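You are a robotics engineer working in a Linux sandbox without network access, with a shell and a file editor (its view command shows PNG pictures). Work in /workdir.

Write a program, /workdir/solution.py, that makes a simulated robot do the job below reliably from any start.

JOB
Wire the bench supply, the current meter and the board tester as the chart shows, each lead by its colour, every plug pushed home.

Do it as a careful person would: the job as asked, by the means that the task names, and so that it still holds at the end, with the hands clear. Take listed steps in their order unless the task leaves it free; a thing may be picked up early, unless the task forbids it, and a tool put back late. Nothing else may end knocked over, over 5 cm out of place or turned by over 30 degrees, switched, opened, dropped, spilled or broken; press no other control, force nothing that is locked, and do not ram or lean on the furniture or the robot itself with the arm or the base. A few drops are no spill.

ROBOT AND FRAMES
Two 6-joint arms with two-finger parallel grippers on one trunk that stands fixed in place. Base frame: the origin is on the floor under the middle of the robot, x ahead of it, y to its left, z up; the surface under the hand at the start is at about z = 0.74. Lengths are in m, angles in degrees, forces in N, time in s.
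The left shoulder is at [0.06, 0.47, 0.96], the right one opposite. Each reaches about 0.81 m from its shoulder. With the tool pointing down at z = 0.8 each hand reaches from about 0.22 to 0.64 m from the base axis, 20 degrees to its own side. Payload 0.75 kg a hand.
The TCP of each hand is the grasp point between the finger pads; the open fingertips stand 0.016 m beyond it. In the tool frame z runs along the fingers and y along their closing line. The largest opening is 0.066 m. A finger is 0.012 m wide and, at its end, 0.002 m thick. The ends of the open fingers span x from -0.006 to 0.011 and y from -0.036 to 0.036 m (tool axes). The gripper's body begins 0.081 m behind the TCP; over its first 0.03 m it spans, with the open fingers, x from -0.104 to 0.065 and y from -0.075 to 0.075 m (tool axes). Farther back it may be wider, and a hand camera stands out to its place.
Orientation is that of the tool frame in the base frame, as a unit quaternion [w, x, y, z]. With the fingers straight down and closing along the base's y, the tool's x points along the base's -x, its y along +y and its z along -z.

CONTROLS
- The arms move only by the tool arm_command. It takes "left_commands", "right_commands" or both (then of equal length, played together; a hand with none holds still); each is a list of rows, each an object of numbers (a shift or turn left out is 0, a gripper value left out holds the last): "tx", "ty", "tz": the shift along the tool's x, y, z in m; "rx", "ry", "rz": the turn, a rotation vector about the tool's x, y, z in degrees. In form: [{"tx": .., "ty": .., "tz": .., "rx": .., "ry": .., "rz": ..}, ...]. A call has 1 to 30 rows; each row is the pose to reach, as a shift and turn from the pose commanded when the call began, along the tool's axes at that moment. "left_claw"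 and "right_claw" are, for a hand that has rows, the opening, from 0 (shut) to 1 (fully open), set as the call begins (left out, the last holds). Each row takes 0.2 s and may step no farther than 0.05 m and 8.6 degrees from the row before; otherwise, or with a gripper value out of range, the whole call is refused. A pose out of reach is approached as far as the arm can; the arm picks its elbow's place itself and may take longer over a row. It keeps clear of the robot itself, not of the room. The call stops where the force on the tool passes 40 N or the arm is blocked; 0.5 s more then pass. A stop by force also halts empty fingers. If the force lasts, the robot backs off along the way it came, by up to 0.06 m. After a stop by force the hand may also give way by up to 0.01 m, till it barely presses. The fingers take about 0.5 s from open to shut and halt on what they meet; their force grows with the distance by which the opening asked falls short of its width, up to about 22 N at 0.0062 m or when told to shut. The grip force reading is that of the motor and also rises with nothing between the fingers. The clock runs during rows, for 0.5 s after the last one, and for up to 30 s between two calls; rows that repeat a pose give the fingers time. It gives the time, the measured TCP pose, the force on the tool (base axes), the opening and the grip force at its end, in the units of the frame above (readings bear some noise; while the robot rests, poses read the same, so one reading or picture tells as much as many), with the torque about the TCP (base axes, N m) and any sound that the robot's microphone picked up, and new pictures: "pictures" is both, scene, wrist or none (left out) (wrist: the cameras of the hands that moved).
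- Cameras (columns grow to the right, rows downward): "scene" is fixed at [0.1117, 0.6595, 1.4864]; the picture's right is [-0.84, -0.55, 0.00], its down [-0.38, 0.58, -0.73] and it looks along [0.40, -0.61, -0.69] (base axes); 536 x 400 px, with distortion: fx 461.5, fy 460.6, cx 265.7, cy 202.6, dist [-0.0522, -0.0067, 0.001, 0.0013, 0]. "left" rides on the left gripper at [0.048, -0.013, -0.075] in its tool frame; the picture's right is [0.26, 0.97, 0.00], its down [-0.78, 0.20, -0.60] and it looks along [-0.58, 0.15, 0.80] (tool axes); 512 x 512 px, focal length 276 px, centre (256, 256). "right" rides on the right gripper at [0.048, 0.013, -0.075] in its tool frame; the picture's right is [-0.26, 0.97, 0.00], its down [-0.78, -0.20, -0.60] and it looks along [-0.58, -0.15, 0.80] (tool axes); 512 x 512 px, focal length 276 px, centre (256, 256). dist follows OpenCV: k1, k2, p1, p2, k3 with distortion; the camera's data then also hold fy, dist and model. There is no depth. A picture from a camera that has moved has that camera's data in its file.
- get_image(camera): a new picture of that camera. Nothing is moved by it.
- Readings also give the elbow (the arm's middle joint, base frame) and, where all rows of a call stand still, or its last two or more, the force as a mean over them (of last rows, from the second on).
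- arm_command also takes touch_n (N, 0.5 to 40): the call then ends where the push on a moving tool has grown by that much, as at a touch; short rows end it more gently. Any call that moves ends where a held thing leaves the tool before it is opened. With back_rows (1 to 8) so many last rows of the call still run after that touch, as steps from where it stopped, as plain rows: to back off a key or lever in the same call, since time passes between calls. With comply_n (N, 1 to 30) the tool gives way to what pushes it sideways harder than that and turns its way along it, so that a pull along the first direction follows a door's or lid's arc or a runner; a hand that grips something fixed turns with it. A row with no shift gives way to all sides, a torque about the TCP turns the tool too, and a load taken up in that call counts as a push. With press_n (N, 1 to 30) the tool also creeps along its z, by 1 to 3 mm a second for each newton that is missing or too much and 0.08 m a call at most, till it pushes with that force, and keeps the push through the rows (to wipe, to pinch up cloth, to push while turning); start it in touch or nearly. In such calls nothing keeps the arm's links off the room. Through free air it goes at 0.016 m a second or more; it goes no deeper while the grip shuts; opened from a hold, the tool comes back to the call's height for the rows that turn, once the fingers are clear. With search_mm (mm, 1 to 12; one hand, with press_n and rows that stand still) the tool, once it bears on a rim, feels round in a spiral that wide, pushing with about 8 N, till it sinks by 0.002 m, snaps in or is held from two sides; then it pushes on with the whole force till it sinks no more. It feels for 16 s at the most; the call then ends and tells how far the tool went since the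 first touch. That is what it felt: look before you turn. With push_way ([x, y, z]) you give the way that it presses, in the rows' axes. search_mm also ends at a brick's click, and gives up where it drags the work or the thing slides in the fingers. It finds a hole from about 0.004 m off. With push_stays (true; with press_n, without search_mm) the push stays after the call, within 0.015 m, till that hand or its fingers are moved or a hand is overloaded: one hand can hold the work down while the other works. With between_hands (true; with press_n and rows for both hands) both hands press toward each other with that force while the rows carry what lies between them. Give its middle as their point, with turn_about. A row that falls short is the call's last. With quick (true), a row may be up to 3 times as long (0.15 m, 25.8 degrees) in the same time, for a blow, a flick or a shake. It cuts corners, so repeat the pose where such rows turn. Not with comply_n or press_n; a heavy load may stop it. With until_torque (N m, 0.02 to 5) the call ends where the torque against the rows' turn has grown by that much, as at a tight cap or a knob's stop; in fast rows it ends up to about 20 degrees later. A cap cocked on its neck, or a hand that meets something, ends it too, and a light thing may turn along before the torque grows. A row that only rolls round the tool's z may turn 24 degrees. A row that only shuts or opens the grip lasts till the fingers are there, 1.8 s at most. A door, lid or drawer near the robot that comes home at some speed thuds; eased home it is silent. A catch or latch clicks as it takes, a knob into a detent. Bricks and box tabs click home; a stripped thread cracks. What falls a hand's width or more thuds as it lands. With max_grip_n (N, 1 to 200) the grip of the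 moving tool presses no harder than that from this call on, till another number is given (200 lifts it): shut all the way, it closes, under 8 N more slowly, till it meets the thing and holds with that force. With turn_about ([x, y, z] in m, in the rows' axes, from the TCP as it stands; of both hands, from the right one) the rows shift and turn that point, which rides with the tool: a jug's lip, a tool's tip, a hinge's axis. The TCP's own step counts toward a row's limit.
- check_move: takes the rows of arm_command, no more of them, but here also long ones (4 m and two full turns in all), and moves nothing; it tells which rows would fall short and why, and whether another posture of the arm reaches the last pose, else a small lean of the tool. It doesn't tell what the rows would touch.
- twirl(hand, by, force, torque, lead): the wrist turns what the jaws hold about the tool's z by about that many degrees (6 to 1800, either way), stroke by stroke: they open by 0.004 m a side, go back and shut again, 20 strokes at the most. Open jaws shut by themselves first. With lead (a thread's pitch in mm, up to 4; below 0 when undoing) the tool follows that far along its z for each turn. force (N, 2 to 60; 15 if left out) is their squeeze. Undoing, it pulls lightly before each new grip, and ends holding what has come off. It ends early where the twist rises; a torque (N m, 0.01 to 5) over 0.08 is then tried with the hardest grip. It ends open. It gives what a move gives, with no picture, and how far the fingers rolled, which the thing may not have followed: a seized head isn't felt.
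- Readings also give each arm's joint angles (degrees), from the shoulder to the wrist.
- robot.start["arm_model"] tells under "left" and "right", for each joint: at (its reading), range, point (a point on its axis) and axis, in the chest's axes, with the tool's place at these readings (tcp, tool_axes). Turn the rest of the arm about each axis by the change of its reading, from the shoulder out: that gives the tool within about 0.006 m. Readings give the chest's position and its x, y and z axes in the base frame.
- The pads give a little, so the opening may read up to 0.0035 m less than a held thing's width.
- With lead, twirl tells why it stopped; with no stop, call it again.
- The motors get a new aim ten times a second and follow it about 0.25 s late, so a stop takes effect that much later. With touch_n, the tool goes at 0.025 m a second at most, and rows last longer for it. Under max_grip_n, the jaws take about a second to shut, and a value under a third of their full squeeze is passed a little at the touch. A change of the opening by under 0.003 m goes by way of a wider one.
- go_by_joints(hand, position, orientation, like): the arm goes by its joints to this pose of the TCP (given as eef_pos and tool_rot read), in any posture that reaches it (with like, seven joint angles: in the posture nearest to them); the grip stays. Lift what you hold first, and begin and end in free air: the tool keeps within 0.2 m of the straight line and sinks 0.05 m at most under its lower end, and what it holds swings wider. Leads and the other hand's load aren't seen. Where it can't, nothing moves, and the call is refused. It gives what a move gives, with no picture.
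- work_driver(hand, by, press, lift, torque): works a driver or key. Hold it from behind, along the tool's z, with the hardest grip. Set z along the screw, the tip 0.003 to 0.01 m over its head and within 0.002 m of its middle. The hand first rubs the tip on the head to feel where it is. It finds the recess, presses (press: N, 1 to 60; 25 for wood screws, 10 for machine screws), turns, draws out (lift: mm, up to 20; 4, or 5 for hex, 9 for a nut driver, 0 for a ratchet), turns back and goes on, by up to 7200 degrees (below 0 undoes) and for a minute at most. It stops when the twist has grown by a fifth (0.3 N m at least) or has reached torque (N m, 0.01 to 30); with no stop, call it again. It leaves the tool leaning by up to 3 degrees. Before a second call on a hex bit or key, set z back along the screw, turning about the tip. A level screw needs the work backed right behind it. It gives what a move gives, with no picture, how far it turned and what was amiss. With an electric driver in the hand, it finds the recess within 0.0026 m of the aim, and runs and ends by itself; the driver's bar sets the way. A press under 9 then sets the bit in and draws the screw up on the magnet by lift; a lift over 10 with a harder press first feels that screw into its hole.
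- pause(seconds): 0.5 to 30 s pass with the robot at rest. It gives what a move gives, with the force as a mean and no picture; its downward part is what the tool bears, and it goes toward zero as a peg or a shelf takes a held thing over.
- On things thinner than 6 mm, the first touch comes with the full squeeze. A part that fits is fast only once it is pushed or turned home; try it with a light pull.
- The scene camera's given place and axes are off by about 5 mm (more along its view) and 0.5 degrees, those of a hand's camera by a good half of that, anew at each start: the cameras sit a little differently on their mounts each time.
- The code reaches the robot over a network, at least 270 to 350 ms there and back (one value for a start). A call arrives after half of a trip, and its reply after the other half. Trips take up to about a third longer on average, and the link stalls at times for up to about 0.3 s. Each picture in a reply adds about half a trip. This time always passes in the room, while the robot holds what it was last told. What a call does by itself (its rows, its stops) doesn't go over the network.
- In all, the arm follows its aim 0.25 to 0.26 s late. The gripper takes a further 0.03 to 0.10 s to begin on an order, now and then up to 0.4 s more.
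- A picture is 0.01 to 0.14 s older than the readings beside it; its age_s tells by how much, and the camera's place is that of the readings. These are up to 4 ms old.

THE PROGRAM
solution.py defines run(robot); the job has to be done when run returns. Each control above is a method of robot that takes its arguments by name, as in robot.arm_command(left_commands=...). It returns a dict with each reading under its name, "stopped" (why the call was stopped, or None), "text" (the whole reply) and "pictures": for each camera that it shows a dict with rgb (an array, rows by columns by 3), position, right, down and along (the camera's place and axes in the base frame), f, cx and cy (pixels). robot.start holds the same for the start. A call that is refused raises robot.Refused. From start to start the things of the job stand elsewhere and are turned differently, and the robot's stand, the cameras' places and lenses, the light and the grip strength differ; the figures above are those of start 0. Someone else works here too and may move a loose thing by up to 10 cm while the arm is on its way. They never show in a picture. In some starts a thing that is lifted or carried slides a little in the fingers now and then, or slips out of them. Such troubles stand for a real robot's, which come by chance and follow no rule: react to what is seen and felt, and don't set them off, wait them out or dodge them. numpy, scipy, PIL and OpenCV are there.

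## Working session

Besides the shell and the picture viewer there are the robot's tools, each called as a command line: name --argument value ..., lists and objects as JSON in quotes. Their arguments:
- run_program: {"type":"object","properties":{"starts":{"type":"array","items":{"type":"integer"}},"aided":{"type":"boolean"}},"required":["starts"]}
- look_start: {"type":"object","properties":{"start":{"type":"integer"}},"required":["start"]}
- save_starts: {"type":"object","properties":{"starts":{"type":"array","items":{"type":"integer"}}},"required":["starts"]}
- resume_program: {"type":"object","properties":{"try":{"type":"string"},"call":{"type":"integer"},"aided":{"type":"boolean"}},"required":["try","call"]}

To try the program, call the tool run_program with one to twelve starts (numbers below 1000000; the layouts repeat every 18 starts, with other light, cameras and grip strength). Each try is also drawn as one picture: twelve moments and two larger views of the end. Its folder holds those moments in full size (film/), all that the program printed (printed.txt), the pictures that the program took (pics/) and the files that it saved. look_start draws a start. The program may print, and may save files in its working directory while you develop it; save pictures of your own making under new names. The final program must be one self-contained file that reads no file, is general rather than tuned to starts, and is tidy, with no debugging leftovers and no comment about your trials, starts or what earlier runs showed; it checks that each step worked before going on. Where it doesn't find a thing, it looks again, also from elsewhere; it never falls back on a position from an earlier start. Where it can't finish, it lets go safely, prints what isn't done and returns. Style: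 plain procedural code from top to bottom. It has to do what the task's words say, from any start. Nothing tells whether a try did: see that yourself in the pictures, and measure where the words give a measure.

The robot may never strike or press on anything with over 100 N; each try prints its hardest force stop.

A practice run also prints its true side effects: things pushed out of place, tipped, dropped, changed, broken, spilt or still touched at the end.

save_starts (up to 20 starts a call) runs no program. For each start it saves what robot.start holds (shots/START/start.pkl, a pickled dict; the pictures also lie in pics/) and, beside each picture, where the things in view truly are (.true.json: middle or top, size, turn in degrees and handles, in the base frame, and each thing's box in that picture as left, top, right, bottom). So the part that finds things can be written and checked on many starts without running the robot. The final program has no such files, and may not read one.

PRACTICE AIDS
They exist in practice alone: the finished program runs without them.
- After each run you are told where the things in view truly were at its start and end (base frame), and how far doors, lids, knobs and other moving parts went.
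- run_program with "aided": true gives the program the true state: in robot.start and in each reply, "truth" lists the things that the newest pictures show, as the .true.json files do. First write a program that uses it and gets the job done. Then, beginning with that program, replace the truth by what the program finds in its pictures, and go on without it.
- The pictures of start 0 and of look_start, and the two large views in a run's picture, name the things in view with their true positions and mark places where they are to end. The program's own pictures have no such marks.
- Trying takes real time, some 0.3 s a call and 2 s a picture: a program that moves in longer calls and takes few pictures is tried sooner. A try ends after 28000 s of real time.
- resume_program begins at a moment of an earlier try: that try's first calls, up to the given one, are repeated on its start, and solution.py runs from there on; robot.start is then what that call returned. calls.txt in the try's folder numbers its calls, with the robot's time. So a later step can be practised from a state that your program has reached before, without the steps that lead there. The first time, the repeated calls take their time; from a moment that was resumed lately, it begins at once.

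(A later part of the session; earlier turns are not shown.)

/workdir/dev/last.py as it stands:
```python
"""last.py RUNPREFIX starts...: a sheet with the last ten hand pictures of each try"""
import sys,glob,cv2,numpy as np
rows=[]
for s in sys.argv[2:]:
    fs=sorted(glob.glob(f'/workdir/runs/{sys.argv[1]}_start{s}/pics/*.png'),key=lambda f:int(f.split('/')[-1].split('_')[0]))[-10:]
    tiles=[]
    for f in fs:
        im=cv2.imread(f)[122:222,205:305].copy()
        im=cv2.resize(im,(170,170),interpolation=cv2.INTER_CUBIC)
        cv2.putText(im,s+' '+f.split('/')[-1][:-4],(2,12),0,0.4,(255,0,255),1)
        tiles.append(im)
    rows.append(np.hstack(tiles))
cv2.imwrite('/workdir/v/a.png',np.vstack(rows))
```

View /workdir/v/a.png

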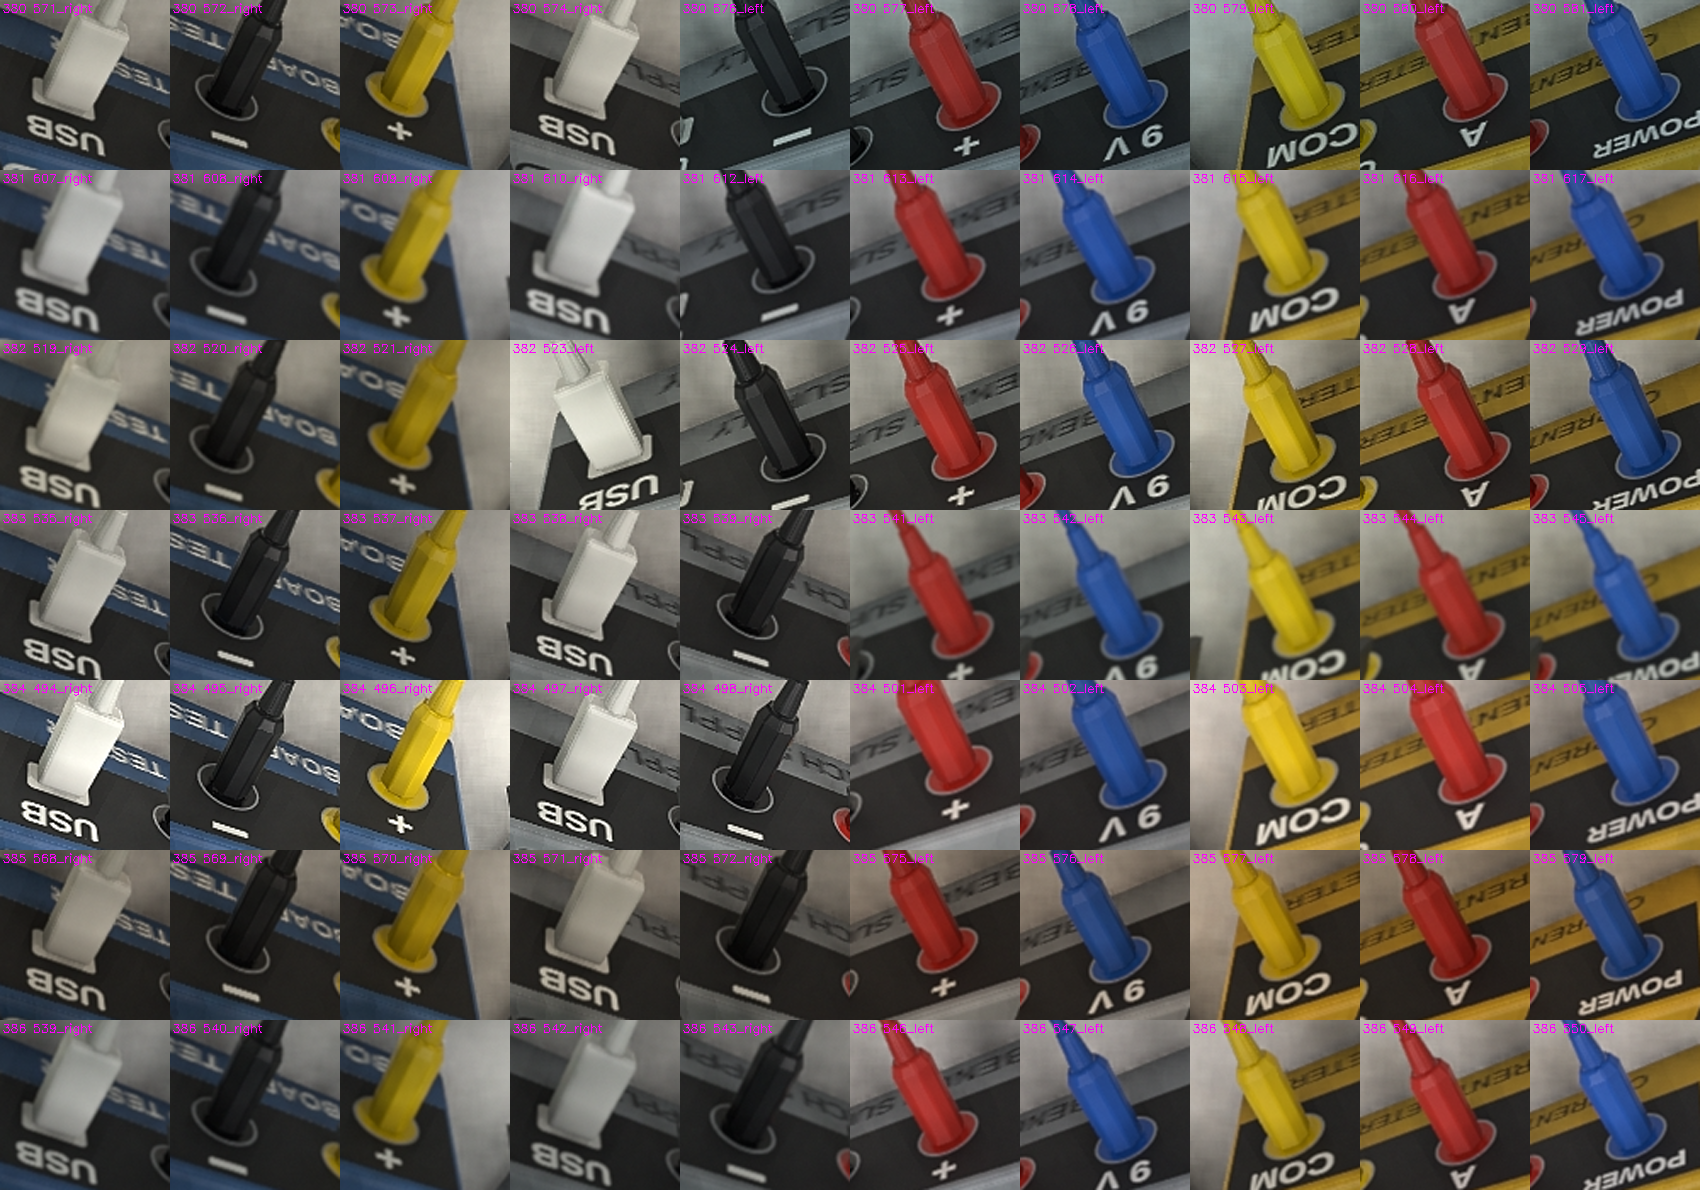

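run_program --starts '[387,388,389,390,391,392,393,394,395]'

```text
start 387: the program ran to its end; ended at 1035 s after 441 calls; force stops 0; side effects: none; picture: runs/031_start387/film.png
truly, at the start (base frame, m): yellow patch lead middle [0.271, 0.049, 0.742]; yellow patch plug middle [0.257, 0.281, 0.746], turned 4.0 degrees; yellow patch plug middle [0.285, -0.184, 0.746], turned 3.0 degrees; blue patch lead middle [0.257, 0.011, 0.744]; blue patch plug middle [0.259, 0.181, 0.746], turned 0.0 degrees; blue patch plug middle [0.252, -0.159, 0.746], turned -3.0 degrees; white patch lead middle [0.312, -0.16, 0.742]; white patch plug middle [0.349, 0.004, 0.744], turned -13.0 degrees; white patch plug middle [0.275, -0.325, 0.744], turned -13.0 degrees; red patch lead middle [0.38, 0.073, 0.744]; red patch plug middle [0.392, 0.245, 0.746], turned -3.0 degrees; red patch plug middle [0.372, -0.099, 0.746], turned -1.0 degrees; black patch lead middle [0.373, 0.011, 0.743]; black patch plug middle [0.329, 0.178, 0.746], turned 15.0 degrees; black patch plug middle [0.416, -0.156, 0.746], turned 15.0 degrees; scrap tray middle [0.385, 0.4, 0.749], turned -90.0 degrees
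truly, at the end (base frame, m): yellow patch lead middle [0.394, -0.009, 0.767]; yellow patch plug middle [0.479, 0.16, 0.784], turned -90.0 degrees; yellow patch plug middle [0.479, -0.18, 0.784], turned 89.0 degrees; blue patch lead middle [0.398, 0.153, 0.771]; blue patch plug middle [0.476, 0.25, 0.784], turned -90.0 degrees; white patch lead middle [0.399, -0.172, 0.769]; white patch plug middle [0.475, -0.076, 0.784], turned -90.0 degrees; white patch plug middle [0.475, -0.27, 0.784], turned 90.0 degrees; red patch lead middle [0.398, 0.109, 0.767]; red patch plug middle [0.479, 0.205, 0.784], turned -90.0 degrees; black patch lead middle [0.399, -0.124, 0.767]; black patch plug middle [0.479, -0.225, 0.784], turned 89.0 degrees; reel spindle middle [0.275, -0.445, 0.776], turned -90.0 degrees; black spacer middle [0.299, -0.403, 0.757], turned -90.0 degrees; black spacer middle [0.253, -0.403, 0.757], turned -90.0 degrees; red toe clamp middle [0.345, -0.406, 0.757], turned -90.0 degrees
All five leads are plugged home.

start 388: the program ran to its end; ended at 1122 s after 485 calls; force stops 2, the hardest at 40 N; side effects: none; picture: runs/031_start388/film.png
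truly, at the start (base frame, m): yellow patch lead middle [0.209, 0.108, 0.742]; yellow patch plug middle [0.208, 0.341, 0.746], turned 0.0 degrees; blue patch lead middle [0.319, 0.114, 0.743]; blue patch plug middle [0.328, 0.284, 0.746], turned -8.0 degrees; blue patch plug middle [0.28, -0.051, 0.746], turned -8.0 degrees; white patch lead middle [0.287, -0.035, 0.742]; white patch plug middle [0.304, 0.133, 0.744], turned -6.0 degrees; white patch plug middle [0.27, -0.203, 0.744], turned -6.0 degrees; red patch lead middle [0.405, 0.063, 0.743]; red patch plug middle [0.399, 0.235, 0.746], turned -1.0 degrees; red patch plug middle [0.435, -0.106, 0.746], turned 15.0 degrees; black patch lead middle [0.406, -0.038, 0.744]; black patch plug middle [0.422, 0.134, 0.746], turned -2.0 degrees; black patch plug middle [0.387, -0.209, 0.746], turned -6.0 degrees; red toe clamp middle [0.345, -0.406, 0.757], turned -90.0 degrees; black spacer middle [0.299, -0.403, 0.757], turned -90.0 degrees
truly, at the end (base frame, m): yellow patch lead middle [0.393, -0.009, 0.769]; yellow patch plug middle [0.479, 0.16, 0.784], turned -90.0 degrees; yellow patch plug middle [0.479, -0.18, 0.784], turned 90.0 degrees; blue patch lead middle [0.397, 0.152, 0.768]; blue patch plug middle [0.476, 0.25, 0.784], turned -90.0 degrees; blue patch plug middle [0.476, 0.058, 0.784], turned 90.0 degrees; white patch lead middle [0.399, -0.172, 0.769]; white patch plug middle [0.475, -0.076, 0.784], turned -90.0 degrees; white patch plug middle [0.475, -0.27, 0.784], turned 90.0 degrees; red patch lead middle [0.398, 0.108, 0.767]; red patch plug middle [0.479, 0.205, 0.784], turned -89.0 degrees; red patch plug middle [0.479, 0.014, 0.784], turned 90.0 degrees; black patch lead middle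 [0.399, -0.126, 0.767]; black patch plug middle [0.479, -0.03, 0.784], turned -90.0 degrees; black patch plug middle [0.479, -0.225, 0.784], turned 90.0 degrees; reel spindle middle [0.275, -0.445, 0.776], turned -90.0 degrees
All five leads are plugged home.

start 389: the program ran to its end; ended at 1282 s after 521 calls; force stops 0; side effects: none; picture: runs/031_start389/film.png
truly, at the start (base frame, m): yellow patch lead middle [0.229, -0.069, 0.742]; yellow patch plug middle [0.242, 0.164, 0.746], turned -3.0 degrees; yellow patch plug middle [0.217, -0.303, 0.746], turned -3.0 degrees; blue patch lead middle [0.282, 0.021, 0.743]; blue patch plug middle [0.303, 0.189, 0.746], turned -7.0 degrees; blue patch plug middle [0.26, -0.146, 0.746], turned -7.0 degrees; white patch lead middle [0.4, -0.063, 0.742]; white patch plug middle [0.408, 0.106, 0.744], turned -3.0 degrees; white patch plug middle [0.391, -0.231, 0.744], turned -3.0 degrees; red patch lead middle [0.392, 0.135, 0.743]; red patch plug middle [0.406, 0.306, 0.746], turned -3.0 degrees; red patch plug middle [0.385, -0.038, 0.746], turned -4.0 degrees; black patch lead middle [0.436, -0.154, 0.743]; black patch plug middle [0.449, 0.018, 0.746], turned -4.0 degrees; black patch plug middle [0.424, -0.326, 0.746], turned -4.0 degrees; black spacer middle [0.299, -0.403, 0.757], turned -90.0 degrees
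truly, at the end (base frame, m): yellow patch lead middle [0.394, -0.008, 0.769]; yellow patch plug middle [0.479, 0.16, 0.784], turned -90.0 degrees; yellow patch plug middle [0.479, -0.18, 0.784], turned 90.0 degrees; blue patch lead middle [0.398, 0.149, 0.77]; blue patch plug middle [0.476, 0.25, 0.784], turned -88.0 degrees; blue patch plug middle [0.476, 0.058, 0.784], turned 91.0 degrees; white patch lead middle [0.399, -0.171, 0.769]; white patch plug middle [0.476, -0.076, 0.784], turned -90.0 degrees; white patch plug middle [0.476, -0.27, 0.784], turned 90.0 degrees; red patch lead middle [0.398, 0.105, 0.768]; red patch plug middle [0.479, 0.205, 0.784], turned -90.0 degrees; red patch plug middle [0.479, 0.014, 0.784], turned 90.0 degrees; black patch lead middle [0.4, -0.126, 0.767]; black patch plug middle [0.479, -0.03, 0.784], turned -90.0 degrees; black patch plug middle [0.479, -0.225, 0.784], turned 90.0 degrees; reel spindle middle [0.275, -0.445, 0.776], turned -90.0 degrees
All five leads are plugged home.

start 390: the program ran to its end; ended at 1376 s after 520 calls; force stops 0; side effects: none; picture: runs/031_start390/film.png
truly, at the start (base frame, m): yellow patch lead middle [0.284, 0.012, 0.742]; yellow patch plug middle [0.306, 0.244, 0.746], turned -5.0 degrees; yellow patch plug middle [0.262, -0.221, 0.746], turned -6.0 degrees; blue patch lead middle [0.352, 0.141, 0.743]; blue patch plug middle [0.356, 0.31, 0.746], turned -2.0 degrees; blue patch plug middle [0.347, -0.028, 0.746], turned -2.0 degrees; white patch lead middle [0.436, -0.164, 0.743]; white patch plug middle [0.455, 0.003, 0.746], turned -6.0 degrees; white patch plug middle [0.417, -0.332, 0.744], turned -7.0 degrees; red patch lead middle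 [0.372, 0.032, 0.743]; red patch plug middle [0.386, 0.204, 0.746], turned -4.0 degrees; red patch plug middle [0.359, -0.139, 0.746], turned -4.0 degrees; black patch lead middle [0.45, -0.012, 0.743]; black patch plug middle [0.437, 0.159, 0.746], turned 0.0 degrees; black patch plug middle [0.471, -0.183, 0.746], turned 7.0 degrees; scrap tray middle [0.385, 0.4, 0.749], turned -90.0 degrees
truly, at the end (base frame, m): yellow patch lead middle [0.393, -0.009, 0.769]; yellow patch plug middle [0.479, 0.16, 0.784], turned -90.0 degrees; yellow patch plug middle [0.479, -0.18, 0.784], turned 90.0 degrees; blue patch lead middle [0.398, 0.153, 0.771]; blue patch plug middle [0.476, 0.25, 0.784], turned -90.0 degrees; blue patch plug middle [0.476, 0.058, 0.784], turned 90.0 degrees; white patch lead middle [0.399, -0.172, 0.769]; white patch plug middle [0.475, -0.076, 0.784], turned -90.0 degrees; white patch plug middle [0.475, -0.27, 0.784], turned 90.0 degrees; red patch lead middle [0.398, 0.109, 0.768]; red patch plug middle [0.479, 0.205, 0.784], turned -90.0 degrees; red patch plug middle [0.479, 0.014, 0.784], turned 90.0 degrees; black patch lead middle [0.399, -0.125, 0.767]; black patch plug middle [0.479, -0.03, 0.784], turned -90.0 degrees; black patch plug middle [0.479, -0.225, 0.784], turned 89.0 degrees; reel spindle middle [0.275, -0.445, 0.776], turned -90.0 degrees
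All five leads are plugged home.

start 391: the program ran to its end; ended at 1251 s after 521 calls; force stops 2, the hardest at 40 N; side effects: none; picture: runs/031_start391/film.png
truly, at the start (base frame, m): yellow patch lead middle [0.237, -0.025, 0.742]; yellow patch plug middle [0.255, 0.208, 0.746], turned -4.0 degrees; yellow patch plug middle [0.219, -0.259, 0.746], turned -4.0 degrees; blue patch lead middle [0.319, 0.128, 0.746]; blue patch plug middle [0.288, 0.293, 0.746], turned 10.0 degrees; blue patch plug middle [0.365, -0.033, 0.747], turned 21.0 degrees; white patch lead middle [0.341, -0.118, 0.742]; white patch plug middle [0.343, 0.051, 0.744], turned 0.0 degrees; white patch plug middle [0.339, -0.286, 0.744], turned -1.0 degrees; red patch lead middle [0.395, 0.071, 0.742]; red patch plug middle [0.416, 0.242, 0.746], turned -5.0 degrees; red patch plug middle [0.383, -0.1, 0.746], turned -5.0 degrees; black patch lead middle [0.421, -0.005, 0.743]; black patch plug middle [0.413, 0.167, 0.746], turned 2.0 degrees; black patch plug middle [0.428, -0.177, 0.746], turned 2.0 degrees; black spacer middle [0.299, -0.403, 0.757], turned -90.0 degrees
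truly, at the end (base frame, m): yellow patch lead middle [0.393, -0.009, 0.769]; yellow patch plug middle [0.479, 0.16, 0.784], turned -90.0 degrees; yellow patch plug middle [0.479, -0.18, 0.784], turned 89.0 degrees; blue patch lead middle [0.398, 0.153, 0.77]; blue patch plug middle [0.476, 0.25, 0.785], turned -90.0 degrees; white patch lead middle [0.399, -0.171, 0.769]; white patch plug middle [0.475, -0.27, 0.784], turned 90.0 degrees; red patch lead middle [0.398, 0.109, 0.768]; red patch plug middle [0.479, 0.205, 0.784], turned -90.0 degrees; black patch lead middle [0.399, -0.125, 0.767]; black patch plug middle [0.479, -0.225, 0.784], turned 89.0 degrees; reel spindle middle [0.275, -0.445, 0.776], turned -90.0 degrees; black spacer middle [0.299, -0.403, 0.757], turned -90.0 degrees; black spacer middle [0.253, -0.403, 0.757], turned -90.0 degrees; red toe clamp middle [0.345, -0.406, 0.757], turned -90.0 degrees; brass thumb nut middle [0.253, -0.489, 0.754], turned -90.0 degrees
All five leads are plugged home.

start 392: the program ran to its end; ended at 1248 s after 505 calls; force stops 0; side effects: none; picture: runs/031_start392/film.png
truly, at the start (base frame, m): yellow patch lead middle [0.276, 0.013, 0.744]; yellow patch plug middle [0.306, 0.242, 0.746], turned -8.0 degrees; yellow patch plug middle [0.242, -0.216, 0.746], turned -11.0 degrees; blue patch lead middle [0.276, 0.008, 0.744]; blue patch plug middle [0.278, 0.176, 0.746], turned -1.0 degrees; blue patch plug middle [0.273, -0.161, 0.746], turned -3.0 degrees; white patch lead middle [0.351, -0.135, 0.742]; white patch plug middle [0.345, 0.033, 0.744], turned 2.0 degrees; white patch plug middle [0.357, -0.304, 0.744], turned 2.0 degrees; red patch lead middle [0.424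, 0.032, 0.743]; red patch plug middle [0.4, 0.203, 0.746], turned 8.0 degrees; red patch plug middle [0.448, -0.138, 0.746], turned 8.0 degrees; black patch lead middle [0.4, -0.062, 0.744]; black patch plug middle [0.427, 0.108, 0.746], turned -5.0 degrees; black patch plug middle [0.369, -0.231, 0.746], turned -9.0 degrees; black spacer middle [0.253, -0.403, 0.757], turned -90.0 degrees
truly, at the end (base frame, m): yellow patch lead middle [0.396, -0.013, 0.767]; yellow patch plug middle [0.479, 0.16, 0.784], turned -90.0 degrees; blue patch lead middle [0.412, 0.145, 0.769]; blue patch plug middle [0.476, 0.25, 0.784], turned -89.0 degrees; blue patch plug middle [0.476, 0.058, 0.784], turned 91.0 degrees; white patch lead middle [0.399, -0.171, 0.769]; white patch plug middle [0.475, -0.076, 0.784], turned -90.0 degrees; white patch plug middle [0.475, -0.27, 0.784], turned 90.0 degrees; red patch lead middle [0.401, 0.107, 0.763]; red patch plug middle [0.479, 0.205, 0.784], turned -90.0 degrees; red patch plug middle [0.479, 0.014, 0.784], turned 90.0 degrees; black patch lead middle [0.4, -0.125, 0.767]; black patch plug middle [0.479, -0.03, 0.784], turned -90.0 degrees; reel spindle middle [0.275, -0.445, 0.776], turned -90.0 degrees; black spacer middle [0.299, -0.403, 0.757], turned -90.0 degrees; black spacer middle [0.253, -0.403, 0.757], turned -90.0 degrees
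All five leads are plugged home.

start 393: the program ran to its end; ended at 1136 s after 473 calls; force stops 0; side effects: none; picture: runs/031_start393/film.png
truly, at the start (base frame, m): yellow patch lead middle [0.287, -0.061, 0.742]; yellow patch plug middle [0.339, 0.167, 0.746], turned -13.0 degrees; yellow patch plug middle [0.235, -0.289, 0.746], turned -13.0 degrees; blue patch lead middle [0.281, 0.143, 0.743]; blue patch plug middle [0.299, 0.309, 0.746], turned -2.0 degrees; blue patch plug middle [0.22, -0.01, 0.746], turned -34.0 degrees; white patch lead middle [0.345, -0.155, 0.742]; white patch plug middle [0.319, 0.011, 0.744], turned 9.0 degrees; white patch plug middle [0.371, -0.322, 0.744], turned 9.0 degrees; red patch lead middle [0.41, 0.027, 0.743]; red patch plug middle [0.446, 0.195, 0.746], turned -12.0 degrees; red patch plug middle [0.377, -0.141, 0.746], turned -10.0 degrees; black patch lead middle [0.417, -0.057, 0.744]; black patch plug middle [0.404, 0.115, 0.747], turned 2.0 degrees; black patch plug middle [0.427, -0.228, 0.746], turned 3.0 degrees; scrap tray middle [0.385, 0.4, 0.749], turned -90.0 degrees
truly, at the end (base frame, m): yellow patch lead middle [0.394, -0.009, 0.767]; yellow patch plug middle [0.479, 0.16, 0.784], turned -90.0 degrees; blue patch lead middle [0.397, 0.153, 0.772]; blue patch plug middle [0.476, 0.25, 0.784], turned -89.0 degrees; white patch lead middle [0.399, -0.171, 0.768]; white patch plug middle [0.476, -0.27, 0.784], turned 90.0 degrees; red patch lead middle [0.399, 0.106, 0.767]; red patch plug middle [0.479, 0.205, 0.784], turned -90.0 degrees; black patch lead middle [0.399, -0.124, 0.766]; black patch plug middle [0.479, -0.225, 0.784], turned 90.0 degrees; reel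 spindle middle [0.275, -0.445, 0.776], turned -90.0 degrees; black spacer middle [0.299, -0.403, 0.757], turned -90.0 degrees; black spacer middle [0.253, -0.403, 0.757], turned -90.0 degrees; red toe clamp middle [0.345, -0.406, 0.757], turned -90.0 degrees; brass thumb nut middle [0.303, -0.489, 0.754], turned -90.0 degrees; brass thumb nut middle [0.253, -0.489, 0.754], turned -90.0 degrees
All five leads are plugged home.

start 394: the program ran to its end; ended at 1192 s after 489 calls; force stops 0; side effects: none; picture: runs/031_start394/film.png
truly, at the start (base frame, m): yellow patch lead middle [0.305, -0.017, 0.742]; yellow patch plug middle [0.308, 0.216, 0.746], turned -2.0 degrees; yellow patch plug middle [0.295, -0.251, 0.746], turned -5.0 degrees; blue patch lead middle [0.324, -0.003, 0.744]; blue patch plug middle [0.356, 0.163, 0.746], turned -10.0 degrees; blue patch plug middle [0.286, -0.166, 0.746], turned -13.0 degrees; white patch lead middle [0.353, -0.157, 0.742]; white patch plug middle [0.344, 0.011, 0.744], turned 3.0 degrees; white patch plug middle [0.363, -0.326, 0.744], turned 3.0 degrees; red patch lead middle [0.405, 0.069, 0.743]; red patch plug middle [0.42, 0.241, 0.746], turned -5.0 degrees; red patch plug middle [0.39, -0.102, 0.746], turned -5.0 degrees; black patch lead middle [0.456, -0.005, 0.743]; black patch plug middle [0.452, 0.167, 0.746], turned 1.0 degrees; black patch plug middle [0.46, -0.177, 0.746], turned 1.0 degrees; black spacer middle [0.299, -0.403, 0.757], turned -90.0 degrees
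truly, at the end (base frame, m): yellow patch lead middle [0.394, -0.01, 0.766]; yellow patch plug middle [0.479, 0.16, 0.784], turned -90.0 degrees; yellow patch plug middle [0.479, -0.18, 0.784], turned 90.0 degrees; blue patch lead middle [0.398, 0.153, 0.771]; blue patch plug middle [0.476, 0.25, 0.784], turned -90.0 degrees; blue patch plug middle [0.476, 0.058, 0.784], turned 91.0 degrees; white patch lead middle [0.399, -0.172, 0.769]; white patch plug middle [0.475, -0.076, 0.784], turned -90.0 degrees; white patch plug middle [0.475, -0.27, 0.784], turned 90.0 degrees; red patch lead middle [0.398, 0.109, 0.767]; red patch plug middle [0.479, 0.205, 0.784], turned -90.0 degrees; red patch plug middle [0.479, 0.014, 0.784], turned 90.0 degrees; black patch lead middle [0.401, -0.124, 0.768]; black patch plug middle [0.479, -0.03, 0.784], turned -90.0 degrees; black patch plug middle [0.479, -0.225, 0.784], turned 90.0 degrees; reel spindle middle [0.275, -0.445, 0.776], turned -90.0 degrees
All five leads are plugged home.

start 395: the program ran to its end; ended at 1366 s after 526 calls; force stops 0; side effects: none; picture: runs/031_start395/film.png
truly, at the start (base frame, m): yellow patch lead middle [0.308, 0.147, 0.742]; yellow patch plug middle [0.249, 0.373, 0.746], turned 15.0 degrees; yellow patch plug middle [0.372, -0.078, 0.746], turned 15.0 degrees; blue patch lead middle [0.324, 0.214, 0.744]; blue patch plug middle [0.308, 0.378, 0.746], turned 17.0 degrees; blue patch plug middle [0.281, 0.055, 0.746], turned -25.0 degrees; white patch lead middle [0.397, -0.058, 0.742]; white patch plug middle [0.362, 0.107, 0.744], turned 12.0 degrees; white patch plug middle [0.436, -0.222, 0.744], turned 15.0 degrees; red patch lead middle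 [0.364, 0.205, 0.743]; red patch plug middle [0.34, 0.376, 0.746], turned 8.0 degrees; red patch plug middle [0.387, 0.035, 0.746], turned 8.0 degrees; black patch lead middle [0.423, 0.017, 0.744]; black patch plug middle [0.442, 0.187, 0.746], turned -5.0 degrees; black patch plug middle [0.377, -0.147, 0.746], turned -25.0 degrees; red toe clamp middle [0.345, -0.306, 0.757], turned -90.0 degrees
truly, at the end (base frame, m): yellow patch lead middle [0.393, 0.091, 0.767]; yellow patch plug middle [0.479, 0.26, 0.784], turned -90.0 degrees; yellow patch plug middle [0.479, -0.08, 0.784], turned 90.0 degrees; blue patch lead middle [0.407, 0.25, 0.763]; blue patch plug middle [0.476, 0.35, 0.785], turned -90.0 degrees; white patch lead middle [0.4, -0.072, 0.766]; white patch plug middle [0.475, 0.024, 0.784], turned -90.0 degrees; white patch plug middle [0.475, -0.17, 0.784], turned 90.0 degrees; red patch lead middle [0.403, 0.206, 0.77]; red patch plug middle [0.479, 0.305, 0.784], turned -90.0 degrees; black patch lead middle [0.399, -0.026, 0.768]; black patch plug middle [0.479, -0.125, 0.784], turned 90.0 degrees; reel spindle middle [0.275, -0.345, 0.776], turned -90.0 degrees; brass thumb nut middle [0.253, -0.389, 0.754], turned -90.0 degrees; brass thumb nut middle [0.303, -0.389, 0.754], turned -90.0 degrees; red toe clamp middle [0.345, -0.378, 0.757], turned -90.0 degrees
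All five leads are plugged home.
```

```bash
cd /workdir && python3 dev/last.py 031 387 388 389 390 391 392 393 394 395 && cmp solution.py runs/031_start395/solution.py && cmp solution.py runs/030_start378/solution.py && echo same; cat runs/03[01]_*/printed.txt | sort | uniq -c; grep -nE "open\(|imwrite|imread|pickle|truth|np\.load|np\.save" solution.py; grep -hv "arm_command$" runs/030_start380/calls.txt runs/031_start388/calls.txt runs/031_start391/calls.txt | head -30
```

```text
same
     18 All five leads are plugged home.
1 1.0 s go_by_joints
3 5.3 s go_by_joints
177 518.9 s go_by_joints
284 752.4 s go_by_joints
1 0.9 s go_by_joints
3 5.4 s go_by_joints
106 325.0 s go_by_joints
194 515.9 s go_by_joints
1 0.9 s go_by_joints
3 5.6 s go_by_joints
115 406.8 s go_by_joints
231 660.3 s go_by_joints
```

View /workdir/v/a.png

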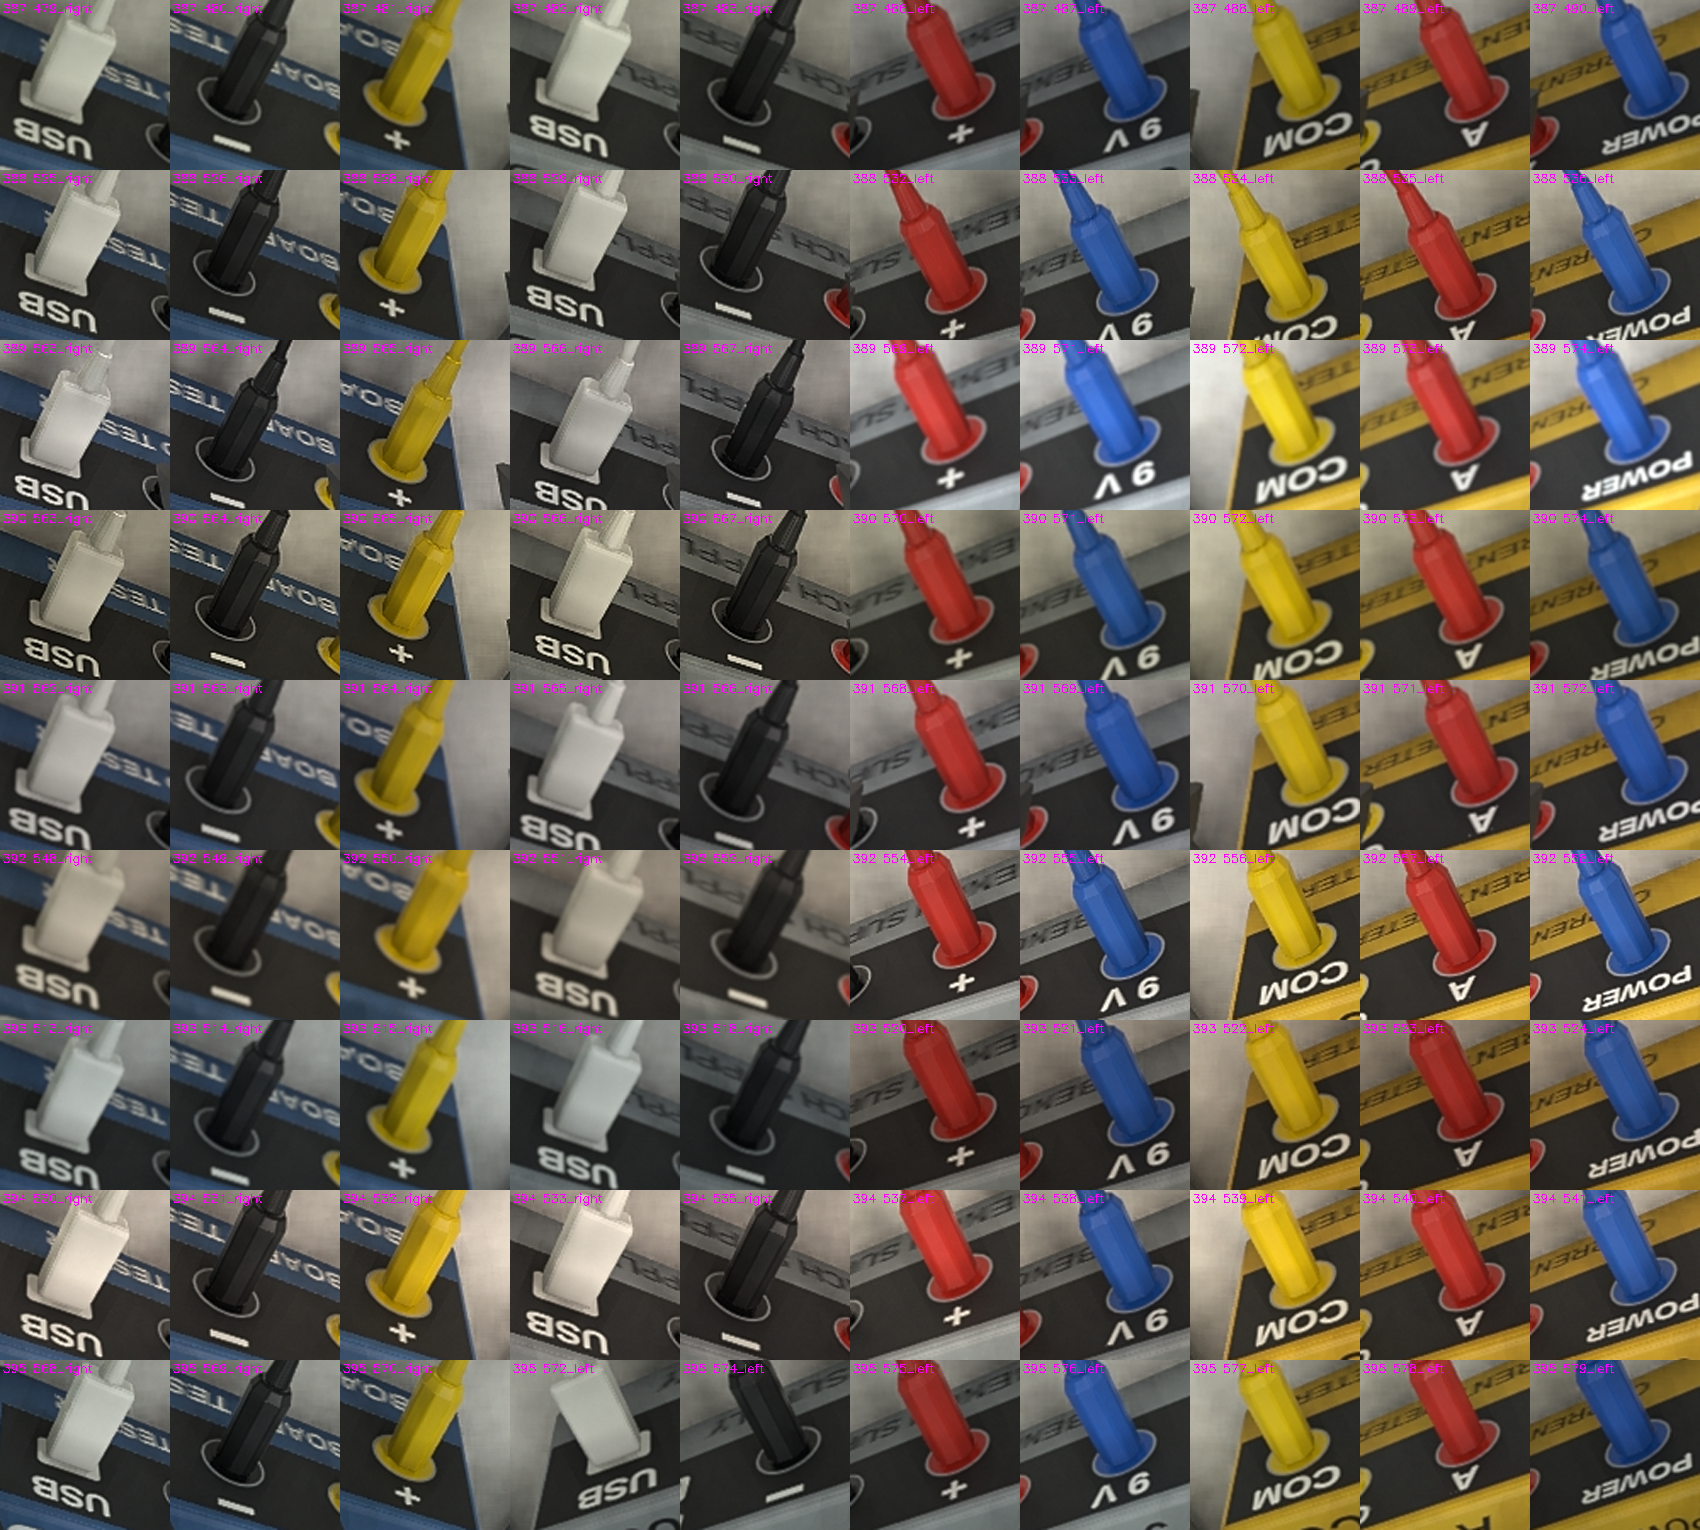

